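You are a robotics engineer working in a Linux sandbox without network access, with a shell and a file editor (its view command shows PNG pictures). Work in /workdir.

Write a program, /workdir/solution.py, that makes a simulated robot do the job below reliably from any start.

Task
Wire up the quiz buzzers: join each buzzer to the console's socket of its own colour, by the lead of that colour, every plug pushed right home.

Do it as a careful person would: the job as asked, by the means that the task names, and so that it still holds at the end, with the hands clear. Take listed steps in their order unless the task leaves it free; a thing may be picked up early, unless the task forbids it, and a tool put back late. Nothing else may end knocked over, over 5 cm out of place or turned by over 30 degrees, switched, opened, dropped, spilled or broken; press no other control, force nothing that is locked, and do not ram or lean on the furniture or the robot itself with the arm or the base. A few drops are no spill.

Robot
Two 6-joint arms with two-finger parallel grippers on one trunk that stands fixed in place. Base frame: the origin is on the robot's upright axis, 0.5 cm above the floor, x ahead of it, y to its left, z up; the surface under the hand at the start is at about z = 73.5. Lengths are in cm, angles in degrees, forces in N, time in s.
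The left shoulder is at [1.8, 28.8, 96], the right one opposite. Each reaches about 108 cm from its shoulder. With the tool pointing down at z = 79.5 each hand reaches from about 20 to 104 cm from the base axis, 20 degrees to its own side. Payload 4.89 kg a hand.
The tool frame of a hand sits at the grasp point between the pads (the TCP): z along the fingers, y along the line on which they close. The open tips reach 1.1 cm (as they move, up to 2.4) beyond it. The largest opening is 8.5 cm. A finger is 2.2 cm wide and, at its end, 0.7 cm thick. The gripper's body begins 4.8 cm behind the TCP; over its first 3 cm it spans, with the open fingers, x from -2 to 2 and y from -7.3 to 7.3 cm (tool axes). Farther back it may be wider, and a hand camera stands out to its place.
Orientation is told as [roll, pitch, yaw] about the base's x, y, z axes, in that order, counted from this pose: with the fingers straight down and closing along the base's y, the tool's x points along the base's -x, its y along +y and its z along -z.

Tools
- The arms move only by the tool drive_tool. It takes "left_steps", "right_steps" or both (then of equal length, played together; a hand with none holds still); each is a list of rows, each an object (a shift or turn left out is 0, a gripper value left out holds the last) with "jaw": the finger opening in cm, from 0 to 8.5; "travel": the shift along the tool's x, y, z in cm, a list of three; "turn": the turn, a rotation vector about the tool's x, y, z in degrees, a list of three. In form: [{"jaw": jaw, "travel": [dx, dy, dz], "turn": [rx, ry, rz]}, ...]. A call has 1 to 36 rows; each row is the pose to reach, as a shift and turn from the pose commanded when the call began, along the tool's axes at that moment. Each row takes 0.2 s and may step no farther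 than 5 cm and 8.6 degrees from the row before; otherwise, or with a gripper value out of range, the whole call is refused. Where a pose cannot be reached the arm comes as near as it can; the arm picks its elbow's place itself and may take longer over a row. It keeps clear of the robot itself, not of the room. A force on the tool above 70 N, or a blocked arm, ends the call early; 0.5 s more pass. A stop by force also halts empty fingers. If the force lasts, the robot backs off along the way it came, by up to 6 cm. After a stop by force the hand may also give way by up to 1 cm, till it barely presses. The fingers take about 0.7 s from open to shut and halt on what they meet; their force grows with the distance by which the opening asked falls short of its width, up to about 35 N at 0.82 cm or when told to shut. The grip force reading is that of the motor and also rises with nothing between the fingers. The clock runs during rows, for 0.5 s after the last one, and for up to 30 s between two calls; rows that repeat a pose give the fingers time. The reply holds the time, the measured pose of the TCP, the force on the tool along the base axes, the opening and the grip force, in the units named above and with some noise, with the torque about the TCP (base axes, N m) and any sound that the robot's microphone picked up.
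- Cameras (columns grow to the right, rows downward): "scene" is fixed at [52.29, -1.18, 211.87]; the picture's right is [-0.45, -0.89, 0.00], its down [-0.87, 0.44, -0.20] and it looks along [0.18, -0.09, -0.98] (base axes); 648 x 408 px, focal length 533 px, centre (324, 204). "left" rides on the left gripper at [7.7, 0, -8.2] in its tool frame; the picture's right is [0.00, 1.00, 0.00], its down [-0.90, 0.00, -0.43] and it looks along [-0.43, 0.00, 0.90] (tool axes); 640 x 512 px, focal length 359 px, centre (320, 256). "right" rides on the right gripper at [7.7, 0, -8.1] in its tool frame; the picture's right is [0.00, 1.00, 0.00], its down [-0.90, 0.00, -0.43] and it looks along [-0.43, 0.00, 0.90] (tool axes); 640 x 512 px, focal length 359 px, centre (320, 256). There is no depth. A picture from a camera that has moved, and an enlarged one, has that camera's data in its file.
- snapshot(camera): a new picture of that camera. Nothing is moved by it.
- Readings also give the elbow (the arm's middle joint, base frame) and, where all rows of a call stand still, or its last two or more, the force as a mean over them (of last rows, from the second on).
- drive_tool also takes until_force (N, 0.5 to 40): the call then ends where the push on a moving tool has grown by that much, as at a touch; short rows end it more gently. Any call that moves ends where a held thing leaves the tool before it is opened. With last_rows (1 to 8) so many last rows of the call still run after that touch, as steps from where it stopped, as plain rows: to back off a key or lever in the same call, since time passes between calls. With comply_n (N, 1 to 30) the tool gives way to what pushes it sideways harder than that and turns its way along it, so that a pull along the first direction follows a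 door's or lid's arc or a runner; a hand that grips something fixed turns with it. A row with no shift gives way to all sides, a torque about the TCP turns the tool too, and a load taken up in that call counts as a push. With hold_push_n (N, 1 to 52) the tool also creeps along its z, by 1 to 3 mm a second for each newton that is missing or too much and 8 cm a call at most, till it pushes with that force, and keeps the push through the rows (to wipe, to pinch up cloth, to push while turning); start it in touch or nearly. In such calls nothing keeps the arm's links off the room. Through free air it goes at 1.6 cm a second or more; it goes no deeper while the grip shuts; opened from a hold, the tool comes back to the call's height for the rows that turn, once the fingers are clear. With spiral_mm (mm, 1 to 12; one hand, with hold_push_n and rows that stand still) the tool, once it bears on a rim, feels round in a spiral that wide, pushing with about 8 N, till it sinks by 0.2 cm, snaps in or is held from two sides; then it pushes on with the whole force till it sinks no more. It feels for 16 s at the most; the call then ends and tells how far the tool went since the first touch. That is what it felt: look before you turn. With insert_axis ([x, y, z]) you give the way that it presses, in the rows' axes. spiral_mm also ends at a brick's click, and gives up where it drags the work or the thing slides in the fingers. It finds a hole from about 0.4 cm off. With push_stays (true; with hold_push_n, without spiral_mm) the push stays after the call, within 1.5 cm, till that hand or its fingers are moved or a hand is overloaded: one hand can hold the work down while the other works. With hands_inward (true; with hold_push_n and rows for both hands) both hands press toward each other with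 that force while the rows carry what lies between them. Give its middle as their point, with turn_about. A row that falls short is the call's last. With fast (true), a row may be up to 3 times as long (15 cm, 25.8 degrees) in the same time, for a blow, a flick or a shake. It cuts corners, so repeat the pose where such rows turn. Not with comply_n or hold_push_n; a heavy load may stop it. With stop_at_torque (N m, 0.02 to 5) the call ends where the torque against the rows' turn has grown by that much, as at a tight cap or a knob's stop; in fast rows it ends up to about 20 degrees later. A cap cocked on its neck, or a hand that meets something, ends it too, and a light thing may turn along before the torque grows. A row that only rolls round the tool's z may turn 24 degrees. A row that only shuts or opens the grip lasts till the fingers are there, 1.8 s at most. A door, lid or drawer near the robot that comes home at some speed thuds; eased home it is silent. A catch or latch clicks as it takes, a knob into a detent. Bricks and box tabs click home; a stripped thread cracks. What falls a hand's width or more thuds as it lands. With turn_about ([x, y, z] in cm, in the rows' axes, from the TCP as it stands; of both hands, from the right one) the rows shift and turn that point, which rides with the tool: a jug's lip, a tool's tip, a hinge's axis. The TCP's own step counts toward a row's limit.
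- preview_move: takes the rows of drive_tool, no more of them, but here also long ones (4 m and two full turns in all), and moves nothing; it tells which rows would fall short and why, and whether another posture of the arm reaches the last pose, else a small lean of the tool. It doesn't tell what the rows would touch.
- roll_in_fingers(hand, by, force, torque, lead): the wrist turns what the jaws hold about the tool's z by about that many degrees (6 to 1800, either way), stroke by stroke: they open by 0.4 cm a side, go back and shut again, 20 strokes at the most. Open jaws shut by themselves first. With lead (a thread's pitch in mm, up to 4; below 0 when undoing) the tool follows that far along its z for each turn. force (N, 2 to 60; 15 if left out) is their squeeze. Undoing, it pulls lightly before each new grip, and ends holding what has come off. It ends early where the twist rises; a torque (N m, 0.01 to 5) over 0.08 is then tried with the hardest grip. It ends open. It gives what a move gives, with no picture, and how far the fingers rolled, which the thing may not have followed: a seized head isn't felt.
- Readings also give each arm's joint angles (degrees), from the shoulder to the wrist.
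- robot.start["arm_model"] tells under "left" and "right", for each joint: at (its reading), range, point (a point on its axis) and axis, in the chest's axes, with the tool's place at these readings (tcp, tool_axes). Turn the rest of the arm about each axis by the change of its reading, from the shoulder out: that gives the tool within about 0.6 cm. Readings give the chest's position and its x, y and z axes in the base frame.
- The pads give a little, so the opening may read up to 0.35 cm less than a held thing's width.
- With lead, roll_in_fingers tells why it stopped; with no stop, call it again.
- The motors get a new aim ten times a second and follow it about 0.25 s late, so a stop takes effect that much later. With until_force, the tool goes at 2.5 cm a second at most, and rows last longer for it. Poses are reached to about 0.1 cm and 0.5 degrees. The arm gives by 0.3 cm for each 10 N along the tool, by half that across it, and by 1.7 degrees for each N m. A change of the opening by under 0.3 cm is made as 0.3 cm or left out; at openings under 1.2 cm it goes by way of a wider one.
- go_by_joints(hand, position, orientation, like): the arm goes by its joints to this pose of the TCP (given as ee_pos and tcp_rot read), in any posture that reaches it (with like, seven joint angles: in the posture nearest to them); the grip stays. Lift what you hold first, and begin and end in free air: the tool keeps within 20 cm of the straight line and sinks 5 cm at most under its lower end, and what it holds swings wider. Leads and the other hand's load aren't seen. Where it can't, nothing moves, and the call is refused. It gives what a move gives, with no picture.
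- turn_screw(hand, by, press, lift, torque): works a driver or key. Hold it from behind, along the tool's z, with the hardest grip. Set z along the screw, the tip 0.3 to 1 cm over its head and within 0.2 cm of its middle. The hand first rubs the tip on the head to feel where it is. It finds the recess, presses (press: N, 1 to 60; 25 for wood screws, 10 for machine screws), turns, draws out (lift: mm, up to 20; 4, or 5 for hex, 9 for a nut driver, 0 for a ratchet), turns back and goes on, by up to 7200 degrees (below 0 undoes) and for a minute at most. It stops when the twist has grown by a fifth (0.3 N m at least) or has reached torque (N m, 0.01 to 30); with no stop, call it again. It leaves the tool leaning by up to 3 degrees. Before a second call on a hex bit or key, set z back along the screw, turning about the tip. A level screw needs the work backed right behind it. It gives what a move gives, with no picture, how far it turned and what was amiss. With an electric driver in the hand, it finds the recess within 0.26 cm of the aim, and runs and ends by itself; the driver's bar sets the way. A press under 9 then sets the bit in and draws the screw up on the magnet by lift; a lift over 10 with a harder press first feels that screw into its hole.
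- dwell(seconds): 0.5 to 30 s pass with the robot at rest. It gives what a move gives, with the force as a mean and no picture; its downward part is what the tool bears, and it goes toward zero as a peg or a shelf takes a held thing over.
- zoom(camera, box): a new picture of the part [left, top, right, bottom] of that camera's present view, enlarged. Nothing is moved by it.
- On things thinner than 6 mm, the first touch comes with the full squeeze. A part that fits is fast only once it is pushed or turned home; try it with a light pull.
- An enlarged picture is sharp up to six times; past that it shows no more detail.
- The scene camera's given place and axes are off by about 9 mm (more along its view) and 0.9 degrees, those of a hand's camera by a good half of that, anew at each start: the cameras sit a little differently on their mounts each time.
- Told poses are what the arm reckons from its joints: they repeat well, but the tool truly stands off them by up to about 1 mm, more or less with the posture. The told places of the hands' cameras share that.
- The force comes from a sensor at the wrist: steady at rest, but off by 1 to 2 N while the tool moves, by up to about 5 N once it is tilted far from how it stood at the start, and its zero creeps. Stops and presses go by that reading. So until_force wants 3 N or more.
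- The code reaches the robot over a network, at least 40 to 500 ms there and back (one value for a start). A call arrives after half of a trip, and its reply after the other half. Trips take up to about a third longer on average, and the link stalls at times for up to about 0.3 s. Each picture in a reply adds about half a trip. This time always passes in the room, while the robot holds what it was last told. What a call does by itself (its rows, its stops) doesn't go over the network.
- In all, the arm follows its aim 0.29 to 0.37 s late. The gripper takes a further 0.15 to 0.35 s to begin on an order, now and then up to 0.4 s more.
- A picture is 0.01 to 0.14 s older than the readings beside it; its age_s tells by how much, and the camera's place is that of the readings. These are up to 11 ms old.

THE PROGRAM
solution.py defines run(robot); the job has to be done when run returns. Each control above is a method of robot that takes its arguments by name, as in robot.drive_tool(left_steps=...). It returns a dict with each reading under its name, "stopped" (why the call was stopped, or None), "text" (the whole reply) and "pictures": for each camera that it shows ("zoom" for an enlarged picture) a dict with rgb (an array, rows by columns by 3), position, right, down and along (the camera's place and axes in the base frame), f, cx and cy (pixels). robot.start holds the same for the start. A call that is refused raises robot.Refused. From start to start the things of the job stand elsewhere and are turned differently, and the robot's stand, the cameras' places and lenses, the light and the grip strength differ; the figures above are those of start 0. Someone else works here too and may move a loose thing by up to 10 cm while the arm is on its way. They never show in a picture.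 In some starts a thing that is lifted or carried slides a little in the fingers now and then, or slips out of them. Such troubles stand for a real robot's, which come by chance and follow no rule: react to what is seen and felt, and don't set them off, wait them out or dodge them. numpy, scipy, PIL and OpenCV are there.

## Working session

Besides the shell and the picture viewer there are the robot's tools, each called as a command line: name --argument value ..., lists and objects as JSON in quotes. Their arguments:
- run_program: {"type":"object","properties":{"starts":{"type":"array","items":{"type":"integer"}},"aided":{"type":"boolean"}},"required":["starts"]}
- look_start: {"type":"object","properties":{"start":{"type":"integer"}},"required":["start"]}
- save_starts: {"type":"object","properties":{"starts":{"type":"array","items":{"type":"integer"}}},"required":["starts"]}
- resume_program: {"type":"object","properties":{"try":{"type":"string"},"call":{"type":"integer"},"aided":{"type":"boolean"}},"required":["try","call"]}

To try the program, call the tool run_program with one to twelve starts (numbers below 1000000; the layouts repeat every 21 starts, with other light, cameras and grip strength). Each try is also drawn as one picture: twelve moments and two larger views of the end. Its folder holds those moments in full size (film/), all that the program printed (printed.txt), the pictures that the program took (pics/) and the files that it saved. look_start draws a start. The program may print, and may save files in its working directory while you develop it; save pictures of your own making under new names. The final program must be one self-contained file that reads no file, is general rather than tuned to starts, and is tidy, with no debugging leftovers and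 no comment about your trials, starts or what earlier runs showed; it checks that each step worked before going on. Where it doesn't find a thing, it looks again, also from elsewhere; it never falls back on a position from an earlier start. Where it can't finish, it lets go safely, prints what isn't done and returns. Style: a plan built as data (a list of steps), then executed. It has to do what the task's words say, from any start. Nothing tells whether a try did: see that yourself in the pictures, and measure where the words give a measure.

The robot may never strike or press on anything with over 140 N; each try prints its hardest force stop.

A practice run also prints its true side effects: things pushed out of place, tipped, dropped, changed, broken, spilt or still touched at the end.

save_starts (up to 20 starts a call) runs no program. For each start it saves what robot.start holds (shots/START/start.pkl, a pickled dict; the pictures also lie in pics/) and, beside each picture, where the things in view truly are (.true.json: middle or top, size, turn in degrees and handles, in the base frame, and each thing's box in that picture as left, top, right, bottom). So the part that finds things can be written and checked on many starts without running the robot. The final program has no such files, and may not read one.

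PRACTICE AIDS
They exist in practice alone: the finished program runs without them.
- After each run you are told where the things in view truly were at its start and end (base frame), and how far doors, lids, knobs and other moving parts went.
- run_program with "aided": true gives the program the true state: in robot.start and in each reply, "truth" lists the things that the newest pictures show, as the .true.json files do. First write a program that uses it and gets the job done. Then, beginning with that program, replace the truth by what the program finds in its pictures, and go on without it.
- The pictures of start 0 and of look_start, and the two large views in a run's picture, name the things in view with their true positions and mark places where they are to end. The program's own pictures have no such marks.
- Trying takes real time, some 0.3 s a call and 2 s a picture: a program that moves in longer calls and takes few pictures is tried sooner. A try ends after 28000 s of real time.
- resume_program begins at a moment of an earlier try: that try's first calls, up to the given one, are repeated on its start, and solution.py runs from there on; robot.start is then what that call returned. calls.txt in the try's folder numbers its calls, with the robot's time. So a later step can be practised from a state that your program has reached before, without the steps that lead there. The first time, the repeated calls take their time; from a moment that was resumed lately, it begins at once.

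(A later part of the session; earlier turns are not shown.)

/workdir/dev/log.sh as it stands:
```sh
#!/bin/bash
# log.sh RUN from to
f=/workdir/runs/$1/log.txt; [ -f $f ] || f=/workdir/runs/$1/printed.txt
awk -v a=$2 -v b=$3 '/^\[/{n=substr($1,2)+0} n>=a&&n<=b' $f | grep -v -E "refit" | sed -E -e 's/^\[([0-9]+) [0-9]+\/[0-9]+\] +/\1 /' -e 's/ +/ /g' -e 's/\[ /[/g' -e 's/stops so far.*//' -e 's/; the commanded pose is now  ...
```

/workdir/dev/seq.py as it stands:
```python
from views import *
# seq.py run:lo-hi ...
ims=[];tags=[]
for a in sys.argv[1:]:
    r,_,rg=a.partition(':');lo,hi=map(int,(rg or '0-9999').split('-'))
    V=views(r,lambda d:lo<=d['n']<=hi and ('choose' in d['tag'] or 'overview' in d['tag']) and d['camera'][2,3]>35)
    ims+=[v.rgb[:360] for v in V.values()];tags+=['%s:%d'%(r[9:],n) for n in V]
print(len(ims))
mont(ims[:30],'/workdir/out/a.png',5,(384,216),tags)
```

```bash
cd /workdir/dev; sh log.sh 012_start117 100 122 200 | grep -v " look "; python3 seq.py 012_start117:0-170 014_start131:0-130 014_start125:200-330
```

```text
100 plug_gap red [-9.99 39.16 3.2 ] -0.07860654380656662
100 === connect (console, red)
101 l 7 {until: 7} [-17.3 17.46 27.27] [0.2 -0.4 0.1] F [0.3 0.1 -0.1] w 8.51 
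102 best_grasp (console, red) left [-23.61 21.97 0.21 0. -70.21] behind 5.6 tc 1.1 (False, 0, 0.21, 0, 1.7, 0, 0, 0) cost 5.8
103 l 4 [-17.73 22.41 13.34] [0. 0.5 0. ] F [-0.1 -0.9 0.4] w 8.51 
104 best_grasp (console, red) left [-23.65 21.81 0.21 0. -67.82] behind 5.6 tc 1.1 (False, 0, 0.21, 0, 1.7, 0, 0, 0) cost 6.2
105 l 12 [-23.67 21.78 7.71] [-0.2 -0.1 -67.8] F [0.8 -0.8 0.3] w 1.68 
106 l 11 {until: 4} [-23.59 21.82 2.38] [0.3 0.1 -67.8] F [-0.1 -0.5 0.3] w 1.68 
107 l 1 [-23.59 21.82 2.38] [0.4 0.1 -67.8] F [-0. -0.1 0.4] w 0.4 
108 l 17 {until: 7} [-24.97 24.04 3.47] [-0.1 0.1 -0.3] F [-0.2 -0.5 0.3] w 0.4 
109 l 2 {until: 4} [-24.95 24.04 3.06] [-0.1 0. -0.3] F [0.4 -0.1 0.3] w 0.4 
110 l 1 [-24.95 24.04 3.05] [-0.1 0. -0.3] F [0.2 -0.3 0.5] w 1.29 
111 l 3 {until: 7} [-24.97 24.03 12.49] [-0.1 0. -0.3] F [0.1 -0.3 -0.4] w 1.29 
112 l 5 {until: 7} [-17.26 17.41 27.31] [0. 0.1 0.2] F [-0.3 -0.8 0.2] w 8.51 heard: thud
113 best_grasp (console, red) left [-21.68 20.59 0.7 0. -83.39] behind 0.0 tc 0.0 (True, 0.15, 0.7, 0, 1.9, 18, 0, 0) cost 2.2
114 l 4 [-15.74 21.13 13.32] [-0.1 0.1 0.2] F [-0.2 -0.4 0.4] w 8.51 
115 best_grasp (console, red) left [-21.64 20.52 0.7 0. -84.15] behind 0.0 tc 0.0 (True, 0.15, 0.7, 0, 2.2, 18, 0, 0) cost 1.9
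116 l 15 [-21.86 22.71 7.97] [0. -17.8 -84.4] F [-0.3 -0.2 1.3] w 2.24 
117 best_fit [0.02 -0.02 0.08 0.62 0.62] 0.67
118 l 12 {until: 4} [-21.65 20.99 2.88] [-0.2 -17.4 -83.3] F [-0.5 -0.6 1.3] w 2.24 
119 l 1 [-21.64 20.99 2.87] [-0.2 -17.4 -83.3] F [-0.3 -0.5 1.5] w 1.39 
120 l 21 {until: 7} [-6.82 11.96 5.34] [-0.3 -18.5 -0.1] F [0.4 -0.4 -0.2] w 1.45 
121 best_fit [0.15 -0.05 -0.17 -0.34 -0.61] 0.76
121 aim (console, red) [0. -0.02 0.02] [-6.14 11.91 3.09 -0.83 -0.79] bite 1.05
122 l 16 {until: 7} [-3.49 12.03 5.41] [0.2 -17.2 0.4] F [-4.5 -1. -0.2] w 1.39 
25
```

View /workdir/out/a.png

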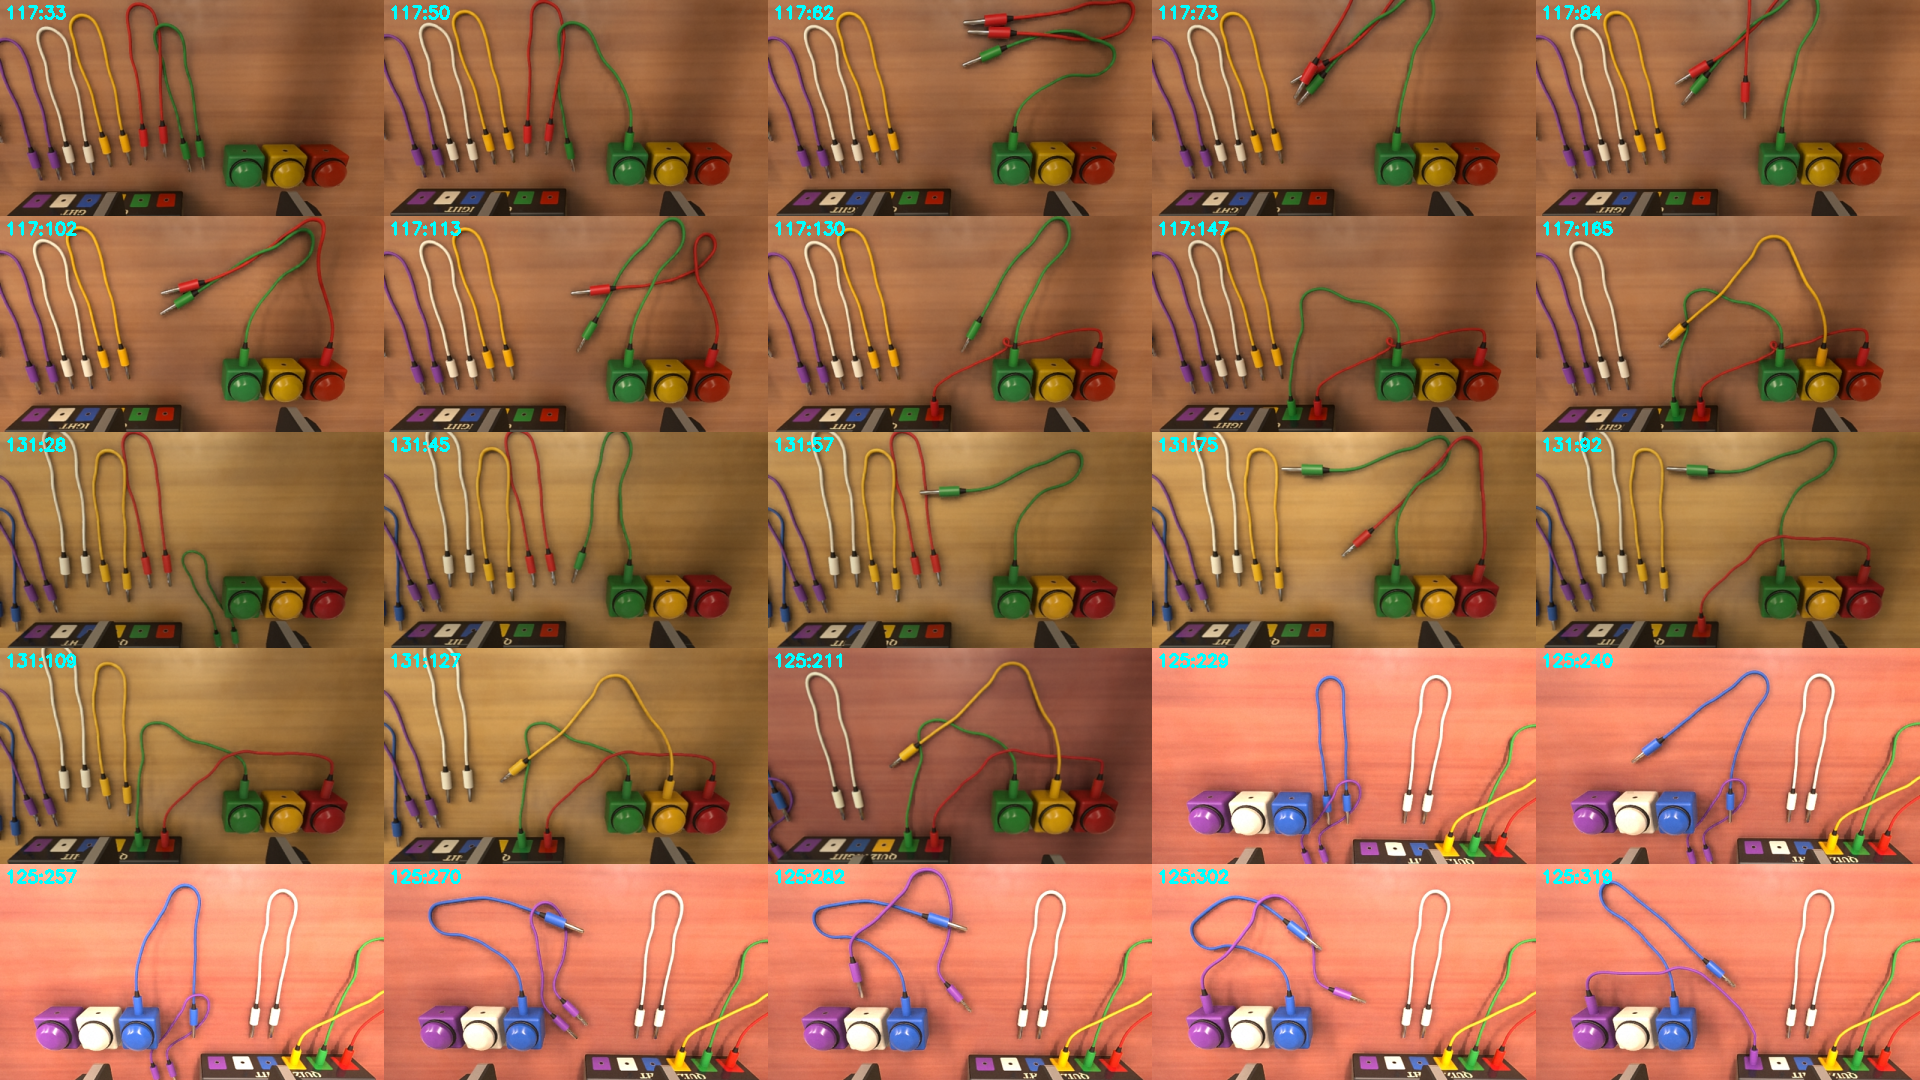

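```bash
cd /workdir && wc -l src/*.py && cat src/a_head.py src/b_hand.py
```

```text
  159 src/a_head.py
  156 src/b_hand.py
  152 src/c_sockets.py
  274 src/d_plugs.py
   81 src/e_room.py
   83 src/f_survey.py
  152 src/g_grasp.py
  320 src/h_job.py
   46 src/i_plan.py
 1423 total
"""Wire up the quiz buzzers: each lead joins a buzzer to the console socket of its colour.

Lengths are in cm, angles in degrees, forces in N.  Poses are 4 x 4 matrices in the bench
frame: its origin is on the table under the middle of the console's row of sockets, x points
into the sockets, y to the left, z up.  A plug's frame sits in the middle of its barrel, with
x toward the tip of its pin.
"""
import copy
import functools
import itertools
from collections import Counter, namedtuple

import cv2
import numpy as np
from scipy.optimize import least_squares
from scipy.spatial.transform import Rotation

COLOURS = ("red", "yellow", "green", "blue", "white", "purple")

# The things.
TABLE_ROUGHLY = 74.0
SOCKET_HEIGHT = 3.2
CONSOLE_PITCH = 4.8
WORK_AREA = ((-33, -52, 0), (11, 52, 9))
BARREL_RADIUS, PIN_RADIUS, CORD_RADIUS = 0.7, 0.31, 0.21
SLEEVE_END, BARREL_HALF, PIN_TIP = -2.6, 1.6, 4.4
CORD_LENGTH = 35
SEATED = 1.4                # from the middle of a plug that is home to the mouth of its socket

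# The robot.
FINGER_TIP = 2.45           # beyond the TCP, with the jaws nearly shut
FINGER_HALF_WIDTH = 1.1
FINGER_THICKNESS = 0.75
JAW_OPEN = 8.5
TRAVEL_HEIGHT = 12.5
REACH_SPARE = 1.5           # an arm is kept this far from full stretch
WRIST_TURN = 115
ARM_GIVE = 0.017            # cm for each newton
TOUCH, TUG = 4, 7           # forces that end an approach, and a carry


class Failed(Exception):
    """A step did not work out; it may be tried again."""


# ---------------------------------------------------------------- geometry

def frame(position=(0, 0, 0), roll=0, pitch=0, yaw=0):
    pose = np.eye(4)
    pose[:3, :3] = Rotation.from_euler("xyz", [roll, pitch, yaw], degrees=True).as_matrix()
    pose[:3, 3] = position
    return pose


inverse = np.linalg.inv
FINGERS_DOWN = np.diag([-1.0, 1.0, -1.0, 1.0])


def transform(pose, points):
    return np.asarray(points, float) @ pose[:3, :3].T + pose[:3, 3]


def shifted(pose, by):
    return frame(by) @ pose


def unit(vectors):
    return vectors / np.linalg.norm(vectors, axis=-1, keepdims=True)


def heading(vector):
    return float(np.degrees(np.arctan2(vector[1], vector[0])))


def turn_of(pose):
    return Rotation.from_matrix(pose[:3, :3]).as_rotvec(degrees=True)


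def between(start, end, stride, swing=7.0):
    """Evenly spaced poses after start, up to and including end."""
    travel, turn = end[:3, 3] - start[:3, 3], turn_of(inverse(start) @ end)
    count = int(max(np.linalg.norm(travel) / stride, np.linalg.norm(turn) / swing)) + 1
    poses = []
    for part in np.arange(1, count + 1) / count:
        pose = shifted(start, travel * part)
        pose[:3, :3] = start[:3, :3] @ Rotation.from_rotvec(turn * part, degrees=True).as_matrix()
        poses.append(pose)
    return poses


def through(poses, stride):
    return [pose for leg in zip(poses, poses[1:]) for pose in between(*leg, stride)]


def apart(first, second):
    return float(np.linalg.norm(first[:3, 3] - second[:3, 3]))


def grid(xs, ys, zs=(0,)):
    return np.array(list(itertools.product(xs, ys, zs)), float)


def corners(box):
    return grid(*zip(*box))


def smoothed(rgb):
    return cv2.GaussianBlur(rgb.astype(np.float32), (0, 0), 0.7)


class View:
    """A picture and the pose of its camera (x right, y down, z along the view)."""

    def __init__(self, picture):
        self.rgb = np.ascontiguousarray(picture["rgb"], np.uint8)
        self.focal = picture["f"]
        self.centre = np.array([picture["cx"], picture["cy"]]) - 0.5
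        axes = np.stack([picture[name] for name in ("right", "down", "along")], axis=1)
        self.told = frame(picture["position"])
        self.told[:3, :3] = Rotation.from_matrix(axes).as_matrix()
        self.camera = self.told
        self.tool = self.opening = None
        self.smooth = smoothed(self.rgb)

    @property
    def eye(self):
        return self.camera[:3, 3]

    def within(self, pose):
        """The same view, told in the frame of this pose."""
        view = copy.copy(self)
        view.camera = inverse(pose) @ self.camera
        return view

    def project(self, points):
        local = (np.asarray(points) - self.eye) @ self.camera[:3, :3]
        return self.centre + self.focal * local[..., :2] / np.maximum(local[..., 2:], 0.5)

    def rays(self, pixels):
        flat = (np.asarray(pixels, float) - self.centre) / self.focal
        return flat @ self.camera[:3, :2].T + self.camera[:3, 2]

    def on_plane(self, pixels, level, axis=2):
        """Where the pixels' rays meet the plane on which this coordinate has this value."""
        rays = self.rays(pixels)
        return self.eye + rays * ((level - self.eye[axis]) / rays[..., axis])[..., None]

    def scale(self, points):
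        """Pixels per cm at these points."""
        return self.focal / ((np.asarray(points) - self.eye) @ self.camera[:3, 2])

    def sample(self, image, points, outside=0):
        """The image's values at these points: blended for floats, the nearest for labels."""
        pixels = self.project(points).astype(np.float32)
        mode = cv2.INTER_LINEAR if image.dtype == np.float32 else cv2.INTER_NEAREST
        values = cv2.remap(image, pixels.reshape(len(pixels), -1, 2), None, mode, borderValue=outside)
        return values.reshape(pixels.shape[:-1] + image.shape[2:])


# ---------------------------------------------------------------- a hand

class Hand:
    """One arm with its gripper and camera, driven in the bench frame."""

    def __init__(self, robot, name):
        self.robot, self.name = robot, name
        self.side = 1 if name == "left" else -1
        self.reply = robot.start
        self.bench = np.eye(4)      # the bench frame in the base frame, as this arm has it
        self.fix = np.eye(4)        # the true camera in the told camera's frame
        self.first_view = View(robot.start["pictures"][name])
        self.mount = inverse(self.pose) @ self.first_view.told
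        self.held = None            # the plug that the hand carries, in the tool frame
        self.rest = frame((50, 36 * self.side, TABLE_ROUGHLY + 32)) @ FINGERS_DOWN
        self.parked = False
        self.wary = False           # a cord may hang on the hand since it was down among them
        self.boxes = []             # the fixed things
        model = robot.start["arm_model"][name]
        joints, axes = np.array(model["point"]), np.array(model["axis"])
        self.shoulder = joints[0] + robot.start["chest position"]
        self.links = sum(np.linalg.norm(np.cross(joints[b] - joints[a], axes[1]))
                         for a, b in ((0, 3), (3, 4)))
        self.sideways = (joints[6] - joints[0]) @ axes[1]
        self.wrist = abs((joints[6] - joints[5]) @ axes[5])
        self.length = abs((model["tcp"] - joints[5]) @ axes[6])

    def reading(self, what):
        return self.reply[f"{self.name}_{what}"]

    @property
    def pose(self):
        told = frame(self.reading("ee_pos"), *self.reading("tcp_rot")) @ FINGERS_DOWN
        return inverse(self.bench) @ told

    @property
    def force(self):
        return np.asarray(self.reading("force"), float) @ self.bench[:3, :3]

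    @property
    def opening(self):
        return self.reading("gripper_width")

    def spare(self, pose):
        """How far the arm is from full stretch with the tool at this pose."""
        pose = self.bench @ pose
        wrist = pose[:3, 3] - self.length * pose[:3, 2] - self.shoulder
        out = np.sqrt(max(wrist[0] ** 2 + wrist[1] ** 2 - self.sideways ** 2, 1.0))
        plane = frame(yaw=heading(wrist) - heading((out, self.sideways)))[:3, :3]
        link = self.wrist * unit(np.cross(plane[:, 1], -pose[:3, 2])) @ plane
        return self.links - np.hypot(out - link[0], wrist[2] - link[2])

    def reaches(self, pose):
        return self.spare(pose) >= REACH_SPARE

    def drive(self, rows, **options):
        self.parked = False
        try:
            self.reply = self.robot.drive_tool(**{f"{self.name}_steps": rows}, **options)
        except self.robot.Refused as refusal:
            raise Failed(f"a move was refused: {refusal}") from refusal
        return self.reply["stopped"]

    def move(self, *waypoints, stride=4.0, jaw=None, **options):
        """Go through the waypoints in straight lines; gives why it stopped early, or None."""
        origin = self.pose
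        poses = through((origin,) + waypoints, stride)
        grip = {} if jaw is None else {"jaw": jaw}
        for first in range(0, len(poses), 36):
            batch = poses[first:first + 36]
            steps = [inverse(origin) @ pose for pose in batch]
            rows = [{"travel": step[:3, 3].tolist(), "turn": turn_of(step).tolist(), **grip}
                    for step in steps]
            if self.drive(rows, **options):
                break
            origin = batch[-1]
        return self.reply["stopped"]

    def feel(self, *waypoints, force=TOUCH):
        """Move in short rows and stop at a touch; gives how far the tool is from the end."""
        self.move(*waypoints, stride=0.5, until_force=force)
        return apart(self.pose, waypoints[-1])

    def travel(self, *waypoints, jaw=None):
        """Rise above the things on the table, then move.

        Where a cord holds the hand back, it returns and steps aside before it tries again.
        """
        for swerve in (0, 0, 70, -70, 180, 0):
            start = self.pose
            rise = max(TRAVEL_HEIGHT - start[2, 3], 0)
            risen = start @ frame((0, 0, rise / start[2, 2]))
            self.wary |= rise > 5.5
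            guard = {"until_force": TUG} if self.wary else {}
            caught_low = rise > 0.5 and self.move(risen, **guard)
            if not caught_low and not self.move(*waypoints, jaw=jaw, **guard):
                self.wary &= self.pose[2, 3] < 22
                return
            aside = frame(yaw=heading(self.force) + swerve)[:3, 0] * (2 if rise > 0.5 else 6)
            self.move(*([] if caught_low else [risen]), start, stride=1.0)
            if room_for(shifted(start, aside), self.opening, self.boxes) > 0.3:
                self.feel(shifted(start, aside))
        raise Failed(f"the {self.name} arm was stopped on its way")

    def grip(self, opening):
        self.drive([{"jaw": opening}])

    def release(self):
        self.grip(float(np.clip(self.opening + 0.8, 1.3, JAW_OPEN)))
        self.held = None

    def park(self):
        if not self.parked:
            self.travel(inverse(self.bench) @ self.rest)
            self.parked = True

    def look(self, closely_at=None):
        if closely_at is None:
            picture = self.robot.snapshot(camera=self.name)["pictures"][self.name]
        else:
            lens = copy.copy(self.first_view)
            lens.camera = self.pose @ self.mount @ self.fix
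            size = np.array(lens.rgb.shape[1::-1])
            part = size * 3 // 8
            corner = np.clip(lens.project(closely_at) - part / 2, 0, size - part).astype(int)
            box = np.r_[corner, corner + part].tolist()
            picture = self.robot.zoom(camera=self.name, box=box)["pictures"]["zoom"]
        view = View(picture)
        view.opening = self.opening
        return self.place(view)

    def look_at_plug(self):
        return self.look(transform(self.pose @ self.held, (0.8, 0, 0)))

    def place(self, view):
        """Set a view of this hand's camera in the bench frame."""
        view.camera = inverse(self.bench) @ view.told @ self.fix
        view.tool = inverse(self.bench) @ view.told @ inverse(self.mount)
        return view

    def viewpoint(self, target, distance, yaw=0, tilt=0, above=10):
        """A tool pose that shows the target so many degrees above the picture's middle.

        Where the arm falls short, it is moved toward the shoulder.
        """
        pose = frame(target, pitch=-tilt, yaw=yaw) @ FINGERS_DOWN
        camera = pose @ self.mount @ self.fix @ frame(roll=above)
        pose = shifted(pose, target - transform(camera, (0, 0, distance)))
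        inward = unit((transform(inverse(self.bench), self.shoulder) - pose[:3, 3]) * (1, 1, 0))
        for _ in range(60):
            if self.reaches(pose):
                break
            pose = shifted(pose, inward)
        return pose
```

```bash
cd /workdir && cat src/h_job.py src/i_plan.py
```

```text
# ---------------------------------------------------------------- the job

STAND_OFF = 1.8
HOME_GAP = 0.2
CLEAR_FIT = {"buzzer": 0.68, "console": 0.58}
OVER_THE_LEADS = 16         # a plug carried this high keeps its cord from sweeping the table
# Where to look for a lead: x, y toward the side of its buzzer, and from how far.
SEARCH = ((-24, 17, 36), (-6, 20, 30), (-22, 34, 32), (-19, -15, 34), (-30, 12, 28), (-6, -20, 30))


class Wiring(Bench):
    """The steps of the job."""

    def __init__(self, robot):
        super().__init__(robot)
        self.tried = set()      # sockets that may hold a plug
        self.checked = set()    # sockets seen filled since a lead was last handled
        self.missed = []        # for each try at the lead in hand: the places that it aimed at
        self.pushes = Counter()
        self.overview = None    # the last wide view and its labels

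    def hand_cost(self, hand, place):
        spare = hand.spare(frame(place, pitch=-18) @ FINGERS_DOWN)
        return 0.1 * max(0, 7 - spare) + 0.1 * hand.parked - 0.004 * hand.side * place[1]

    def hand_for(self, place):
        return min(self.ready, key=lambda hand: self.hand_cost(hand, place))

    def side_of(self, colour):
        return np.sign(self.sockets["buzzer", colour][1])

    def tethers(self, colour):
        return [self.sockets[name] for name in self.gaps if name[1] == colour]

    def best_grasp(self, name, view, labels, aimed=None):
        """The cheapest grasp in this view that brings a plug nearer to the socket, or None."""
        (kind, colour), socket, boxes = name, self.sockets[name], self.obstacles()
        outward = self.side_of(colour) * (1 if kind == "buzzer" else -1)
        plugs = find_plugs(view, labels)
        hand_costs = {hand: self.hand_cost(hand, socket) + bool(aimed and hand is not aimed.hand)
                      for hand in self.ready}
        grasps = []
        for target in find_targets(view, labels, plugs, colour, self.tethers(colour), outward):
            crowd = functools.cache(functools.partial(crowding, view, labels, plugs, colour, target))
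            detour = 0.1 * min(apart(target.pose, aimed.target.pose), 10) if aimed else 0
            for style in CORD_STYLES if target.behind else PLUG_STYLES:
                place = transform(target.pose, (style.along, 0, 0))
                misses = sum(np.hypot(*(places - place).T[:2]).min() < 1.3 for places in self.missed)
                cost = (target.cost + style.cost + detour + 3 * misses
                        + crowd(style.along, style.radius, style.aside, style.jaw))
                grasps += [Grasp(hand, target, style, place, cost + hand_costs[hand]) for hand in self.ready]
        return next((grasp for grasp in sorted(grasps, key=lambda grasp: grasp.cost)
                     if can_take(grasp.hand, grasp.target, grasp.style, socket, boxes)), None)

    def search(self, name):
        """Look for the lead from one place after another; gives the best grasp that was seen."""
        found = []
        for attempt, (x, y, distance) in enumerate(SEARCH):
            place = np.array([x, self.side_of(name[1]) * y, 0])
            hand = self.hand_for(place if attempt else self.sockets[name])
            view = self.view_from(hand, place, distance, above=24)
            labels = self.labels(view, self.obstacles())
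            if not attempt:
                self.overview = view, labels
            found += filter(None, [self.best_grasp(name, view, labels)])
            if found and found[-1].target.cost < UNSEEN_COST - 1 + 2.5 * attempt:
                break
        if not found:
            raise Failed("no plug was found that can be taken")
        return min(found, key=lambda grasp: grasp.cost)

    def choose_grasp(self, name):
        """Look for the lead, then look at the chosen place from close above."""
        first = grasp = self.search(name)
        for tolerance in (4.5, 6, 9):
            aimed, (x, y, _) = grasp, grasp.target.pose[:3, 3]
            view = self.view_from(aimed.hand, (min(x, -3), y, 0), 22, above=21)
            labels = self.labels(view, self.obstacles())
            grasp = self.best_grasp(name, view, labels, aimed)
            if grasp is None:
                break
            if grasp.hand is aimed.hand and apart(grasp.target.pose, aimed.target.pose) < tolerance:
                self.missed.append((first.place, grasp.place))
                return grasp, view, labels
        self.missed.append((first.place, aimed.place))
        raise Failed("the plug was not found from close above")

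    def take(self, name):
        """Close the fingers on the lead, as near to the plug for this socket as there is room."""
        grasp, top_view, top_labels = self.choose_grasp(name)
        hand, target, style, *_ = grasp
        boxes, tool = self.obstacles(), grip_pose(target, style)
        hand.travel(tool @ frame((0, 0, -11)), tool @ frame((0, 0, -5.5)), jaw=style.jaw)
        if not target.behind:
            view = hand.look()
            seen = target._replace(pose=triangulate(top_view, view, target.pose))
            if likeness(view, self.labels(view, []), name[1], state_of(seen.pose)[None])[0] < 0.4:
                raise Failed("the plug is no longer where it was")
            if room_for(grip_pose(seen, style), style.jaw, boxes) > 0.1:
                target, tool = seen, grip_pose(seen, style)
        self.close_on(hand, tool, style.jaw, 2 * style.radius)
        hand.held = in_hand(hand.pose, target.pose)
        if not target.behind and pin_covered(top_view, top_labels, target.pose, boxes):
            drawn = shifted(hand.pose, (0, 0, 0.5) - 3.5 * target.pose[:3, 0] * (1, 1, 0))
            if all(room_for(pose, 1.4, boxes) > 0.25 for pose in between(hand.pose, drawn, 1)):
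                hand.feel(drawn, force=TUG)
        return grasp

    def close_on(self, hand, tool, jaw, width):
        """Lower the open fingers to this pose and shut them on something of such a width."""
        self.checked.clear()
        short = hand.feel(tool @ frame((0, 0, -4)), tool)
        if 0.3 < short < 1.6 and room_for(tool, jaw + 1, self.obstacles()) > 0.1:
            hand.grip(jaw + 1)
            hand.grip(jaw)
            short = hand.feel(tool)
        if short > 0.5:
            raise Failed("something is in the way of the fingers")
        hand.grip(0)
        if not -0.35 < hand.opening - width < 0.14:
            hand.release()
            raise Failed("the fingers did not close on the lead")

    def carry(self, hand, goal, heights):
        """Lift what the hand holds, bring it round the fixed things and lower it to the goal."""
        start, boxes, width = hand.pose, self.obstacles(), hand.opening
        way = way_round(fingertips(start), fingertips(goal), self.sockets)
        covered = np.r_[0, np.cumsum(np.linalg.norm(np.diff(way, axis=0), axis=1))]
        first, last = tool_angles(start), tool_angles(goal)
        parts = np.linspace(0, 1, int(max(covered[-1] / 1.3, abs(last - first).max() / 6)) + 2)
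        points = np.vstack([gripper_points(1.4), transform(hand.held, PLUG_POINTS)])
        for height in heights:
            places = np.stack([np.interp(parts * covered[-1], covered, axis) for axis in way.T], axis=1)
            places[:, 2] = np.minimum(height, 9.5 + (1 - parts) * covered[-1])
            poses = [frame(place, *(first + part * (last - first))) @ FINGERS_DOWN @ frame((0, 0, -FINGER_TIP))
                     for part, place in zip(parts, places)]
            if all(clearance(transform(pose, points), boxes) > 0.6 for pose in poses):
                break
        stopped = hand.move(*poses, goal, stride=1.5, until_force=TUG)
        if hand.opening < 0.7 * width:
            raise Failed("the lead slipped out of the fingers")
        if stopped and apart(hand.pose, goal) > 1.0:
            reached = np.argmin([apart(hand.pose, pose) for pose in poses])
            hand.move(poses[reached - 2] if reached > 2 else shifted(start, (0, 0, 0.5)), stride=1.0)
            raise Failed("the lead was caught on its way")

    def lay_clear(self, hand, name, behind=0, wanted=None):
        """Lay the held lead down with its plug in the open, where it can be taken firmly."""
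        colour, socket, boxes = name[1], self.sockets[name], self.obstacles()
        here, tethers = hand.pose @ hand.held @ frame((behind, 0, 0)), self.tethers(colour)
        loose = [plug.pose for plug in find_plugs(*self.overview) if plug.colour == colour][:2]
        other_ends = tethers or [pose[:3, 3] for pose in sorted(loose, key=lambda pose: apart(pose, here))[1:]]
        near = grid(np.linspace(-2.5, 2, 12), np.linspace(-2.6, 2.6, 13))
        ahead = grid(np.linspace(2, 6.5, 20), (-0.5, 0, 0.5))
        around = grid(np.linspace(-5, 5.5, 20), np.linspace(-4, 4, 17))

        def cost(spot):
            total = (30 * clutter(*self.overview, transform(spot, near), colour, 0.4 * (wanted is None))
                     + 30 * clutter(*self.overview, transform(spot, ahead), colour, 0)
                     + 15 * clutter(*self.overview, transform(spot, around), colour, 0.2 * (wanted is None))
                     + sum(max(0, np.linalg.norm(spot[:3, 3] - tether) - 24) for tether in tethers)
                     + sum(max(0, 3 - np.sign(here[1, 3] - y) * (spot[1, 3] - y)) for _, y, _ in other_ends))
            if wanted is not None:
                return total + 0.5 * apart(spot, wanted) + 0.03 * abs(turn_of(inverse(wanted) @ spot)[2])
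            return (total + 0.08 * apart(spot, here) + max(0, 4 - apart(spot, here))
                    + 0.01 * abs(heading(spot[:3, 0])) + 0.2 * bool(behind) * max(0, spot[0, 3] + 5 - here[0, 3]))

        spots = [frame(place, yaw=yaw) for yaw in (0, -35, 35, -70, 70)
                 for place in grid(range(-24, -7, 2), range(-36, 37, 2), (BARREL_RADIUS + 0.1,))]
        for spot in sorted(spots, key=cost):
            tool = setting_down(spot @ frame((-min(behind, spot[0, 3] + 25), 0, 0)), hand.held)
            target = Target(spot, 0, 0)
            if (abs(tool_angles(tool)[2]) < WRIST_TURN and hand.reaches(tool) and room_for(tool, 2.2, boxes) > 1
                    and room_for(grip_pose(target, PLUG_STYLES[0]), 2.2, boxes) > 2
                    and clearance(transform(spot, PLUG_POINTS), boxes) > 1
                    and any(can_take(other, target, PLUG_STYLES[0]._replace(tilt=24), socket, boxes)
                            for other in self.ready)):
                self.carry(hand, tool, (3, 6, 9.5))
                break
        self.let_go(hand)

    def let_go(self, hand):
        """Put down what the hand holds, off the fixed things."""
        if hand.held is None:
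            return
        points = transform(hand.pose, np.vstack([gripper_points(2.2), transform(hand.held, PLUG_POINTS)]))
        down = np.array([0, 0, min(0.3 - points[:, 2].min(), 0)])
        for aside in sorted(grid(range(-12, 1, 2), range(-6, 7, 2)), key=np.linalg.norm):
            if hand.opening > 0.05 and all(clearance(points + step, self.obstacles()) > 0.2 for step in
                                           (aside / 2, aside, aside + down / 2, aside + down)):
                hand.feel(shifted(hand.pose, aside), shifted(hand.pose, aside + down))
                break
        hand.release()

    def aim(self, hand, name):
        """Measure how the plug sits in the fingers; gives the hole as this hand sees it.

        Where the plug hardly shows against the socket's face, it is also held up to be seen.
        """
        socket, stand = self.sockets[name], hand.pose
        view = hand.look_at_plug()
        hole = hole_middle(view, name[1], socket)
        if hole is None or np.linalg.norm(hole - socket) > 0.18:
            hole = socket
        views = [painted_over(view, hole)]
        held, fit = fit_in_fingers(views, hand.held)
        if fit < CLEAR_FIT[name[0]]:
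            hand.move(shifted(stand, (0, 0, 10)), until_force=TUG)
            views.append(hand.look_at_plug())
            hand.move(stand, until_force=TUG)
            held, fit = fit_in_fingers(views, hand.held)
        if fit < 0.4:
            raise Failed("the plug cannot be made out in the fingers")
        hand.held = held
        tool = before(socket, hand.held, SEATED - PIN_TIP + 1)
        if not -42 < tool_angles(tool)[1] < 0 or room_for(tool, 1.4, self.obstacles()) < 0:
            raise Failed("the plug has slid in the fingers")
        return hole

    def insert(self, hand, name):
        """Ease the pin into the hole, aiming anew wherever it meets the face."""
        for offset in ((0, 0, 0), (0, 0, 0), (0, 0, 0.25), (0, 0, -0.25), (0, 0.25, 0), (0, -0.25, 0)):
            hole = self.aim(hand, name) + offset
            self.tried.add(name)
            gaps = np.r_[1.0, np.linspace(0.4, -0.4, 8), np.linspace(-0.6, -1.6, 5)]
            if hand.feel(*(before(hole, hand.held, gap) for gap in gaps), force=TUG) < 1.0:
                return
            hand.move(before(hole, hand.held, STAND_OFF), stride=0.5)
        raise Failed("the pin did not find the hole")

    def push_home(self, hand, gap=None):
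        """Push the plug in by this gap, or as hard as the hand may; then ease off and let go."""
        if gap is None:
            hand.drive([{}] * 12, hold_push_n=52, insert_axis=hand.pose[0, :3].tolist())
        else:
            hand.move(shifted(hand.pose, (gap + 1.3, 0, 0)), stride=0.13, until_force=40)
        hand.move(shifted(hand.pose, (ARM_GIVE * min(hand.force[0], 0), 0, 0)), stride=0.3)
        hand.release()

    def push_again(self, name):
        """Take a plug that sticks part way in its socket, and push it home.

        If the fingers slide along the barrel, every third try pushes it from behind.
        """
        socket = self.sockets[name]
        hand = self.use(self.hand_for(socket))
        self.pushes[name] += 1
        style = PLUG_STYLES[0] if self.pushes[name] % 3 else Style(False, -3.0, 0.39, 0, 2.0, 8, 0, 0, 0)
        plug = Target(frame(socket - (SEATED + self.gaps[name], 0, 0)), 0, 0)
        tool = grip_pose(plug, style)
        hand.travel(tool @ frame((0, 0, -8)), tool @ frame((0, 0, -5)), jaw=style.jaw)
        self.close_on(hand, tool, style.jaw, 2 * style.radius)
        self.push_home(hand)

    def inspect(self, name):
        """Look at a socket and note whether it holds a plug, and how far that is from home."""
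        socket, gaps = self.sockets[name], []
        hand = self.hand_for(socket)
        for yaw, tilt, above in ((0, 15, 14), (25, 18, 8), (-25, 18, 8)):
            view = self.view_from(hand, socket - (3, 0, 0), 20, yaw=yaw, tilt=tilt, above=above)
            gap = plug_gap(view, self.labels(view, []), name[1], socket)
            gaps += [] if gap is None else [gap]
            if len(gaps) > 1 or min(gaps, default=np.inf) < HOME_GAP:
                self.gaps[name] = min(gaps)
                self.checked.add(name)
                return
        self.gaps.pop(name, None)

    def connect(self, name):
        """Get a plug of the socket's colour home in it."""
        if name not in self.sockets:
            raise Failed("the socket was not found")
        if name in self.tried - self.checked:
            self.inspect(name)
        if self.is_home(name):
            return
        if name in self.gaps:
            self.push_again(name)
        else:
            self.tried.discard(name)
            self.fetch_and_insert(name)
        self.inspect(name)
        if not self.is_home(name):
            raise Failed("the plug is not home")
        self.missed.clear()

    def fetch_and_insert(self, name):
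        for _ in range(3):
            hand, target, style, *_ = self.take(name)
            if style.firm:
                break
            self.lay_clear(hand, name, target.behind)
        else:
            raise Failed("the plug does not come to lie in the open")
        goal = before(self.sockets[name], hand.held, STAND_OFF)
        trailing = not self.tethers(name[1]) and abs(goal[1, 3] - hand.pose[1, 3]) > 13
        self.carry(hand, goal, (OVER_THE_LEADS,) if trailing else (6.5, 9.5))
        try:
            self.insert(hand, name)
        except Failed:
            if hand.opening > BARREL_RADIUS:
                self.lay_clear(hand, name)
            raise
        self.push_home(hand, self.sockets[name][0] - SEATED - (hand.pose @ hand.held)[0, 3])

    def set_aside(self, name):
        """Lay the free plug of a lead before the place where other leads will be strung."""
        colour = name[1]
        if ("buzzer", colour) in self.gaps and name not in self.gaps:
            side = self.side_of(colour)
            wanted = frame(self.sockets["buzzer", colour] * (1, 1, 0) - (14, 5 * side, 0), yaw=-70 * side)
            hand, target, *_ = self.take(name)
            self.lay_clear(hand, name, target.behind, wanted)
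            self.missed.clear()

    def withdraw(self):
        for hand in self.hands:
            hand.park()


# ---------------------------------------------------------------- the plan

Step = namedtuple("Step", "action arguments tries")


def wiring_plan(sockets):
    """The steps, in an order in which finished leads cover none of the plugs still to be taken.

    On each side the lead of the nearest buzzer goes first and has its other plug set aside;
    then the console's sockets are filled from the outside in.  At the end all sockets are gone
    over again, and what is not home is mended.
    """
    plan = []
    for side in (1, -1):
        colours = sorted((colour for (kind, colour), place in sockets.items()
                          if kind == "buzzer" and side * place[1] > 0 and ("console", colour) in sockets),
                         key=lambda colour: side * sockets["buzzer", colour][1])
        for colour in colours[:1]:
            plan += [Step(Wiring.connect, [("buzzer", colour)], 8),
                     Step(Wiring.set_aside, [("console", colour)], 3)]
        for colour in sorted(colours, key=lambda colour: -side * sockets["console", colour][1]):
            kinds = ("console",) if colour == colours[0] else ("buzzer", "console")
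            plan += [Step(Wiring.connect, [(kind, colour)], 8) for kind in kinds]
    names = sorted((name for name in sockets if ("buzzer", name[1]) in sockets), key=lambda name: sockets[name][1])
    return plan + 2 * [Step(Wiring.connect, [name], 4) for name in names] + [Step(Wiring.withdraw, [], 3)]


def execute(job, plan):
    for step in plan:
        for _ in range(step.tries):
            try:
                for hand in job.ready:
                    job.let_go(hand)
                step.action(job, *step.arguments)
                break
            except Failed as reason:
                print(step.action.__name__, *itertools.chain(*step.arguments), "-", reason)


def run(robot):
    job = Wiring(robot)
    execute(job, [Step(Wiring.survey, [], 3)])
    execute(job, wiring_plan(job.sockets))
    undone = [f"{colour} {kind} plug" for colour in COLOURS for kind in ("buzzer", "console")
              if not job.is_home((kind, colour))]
    print("Not home: " + ", ".join(undone) if undone else "All twelve plugs are home.")
```

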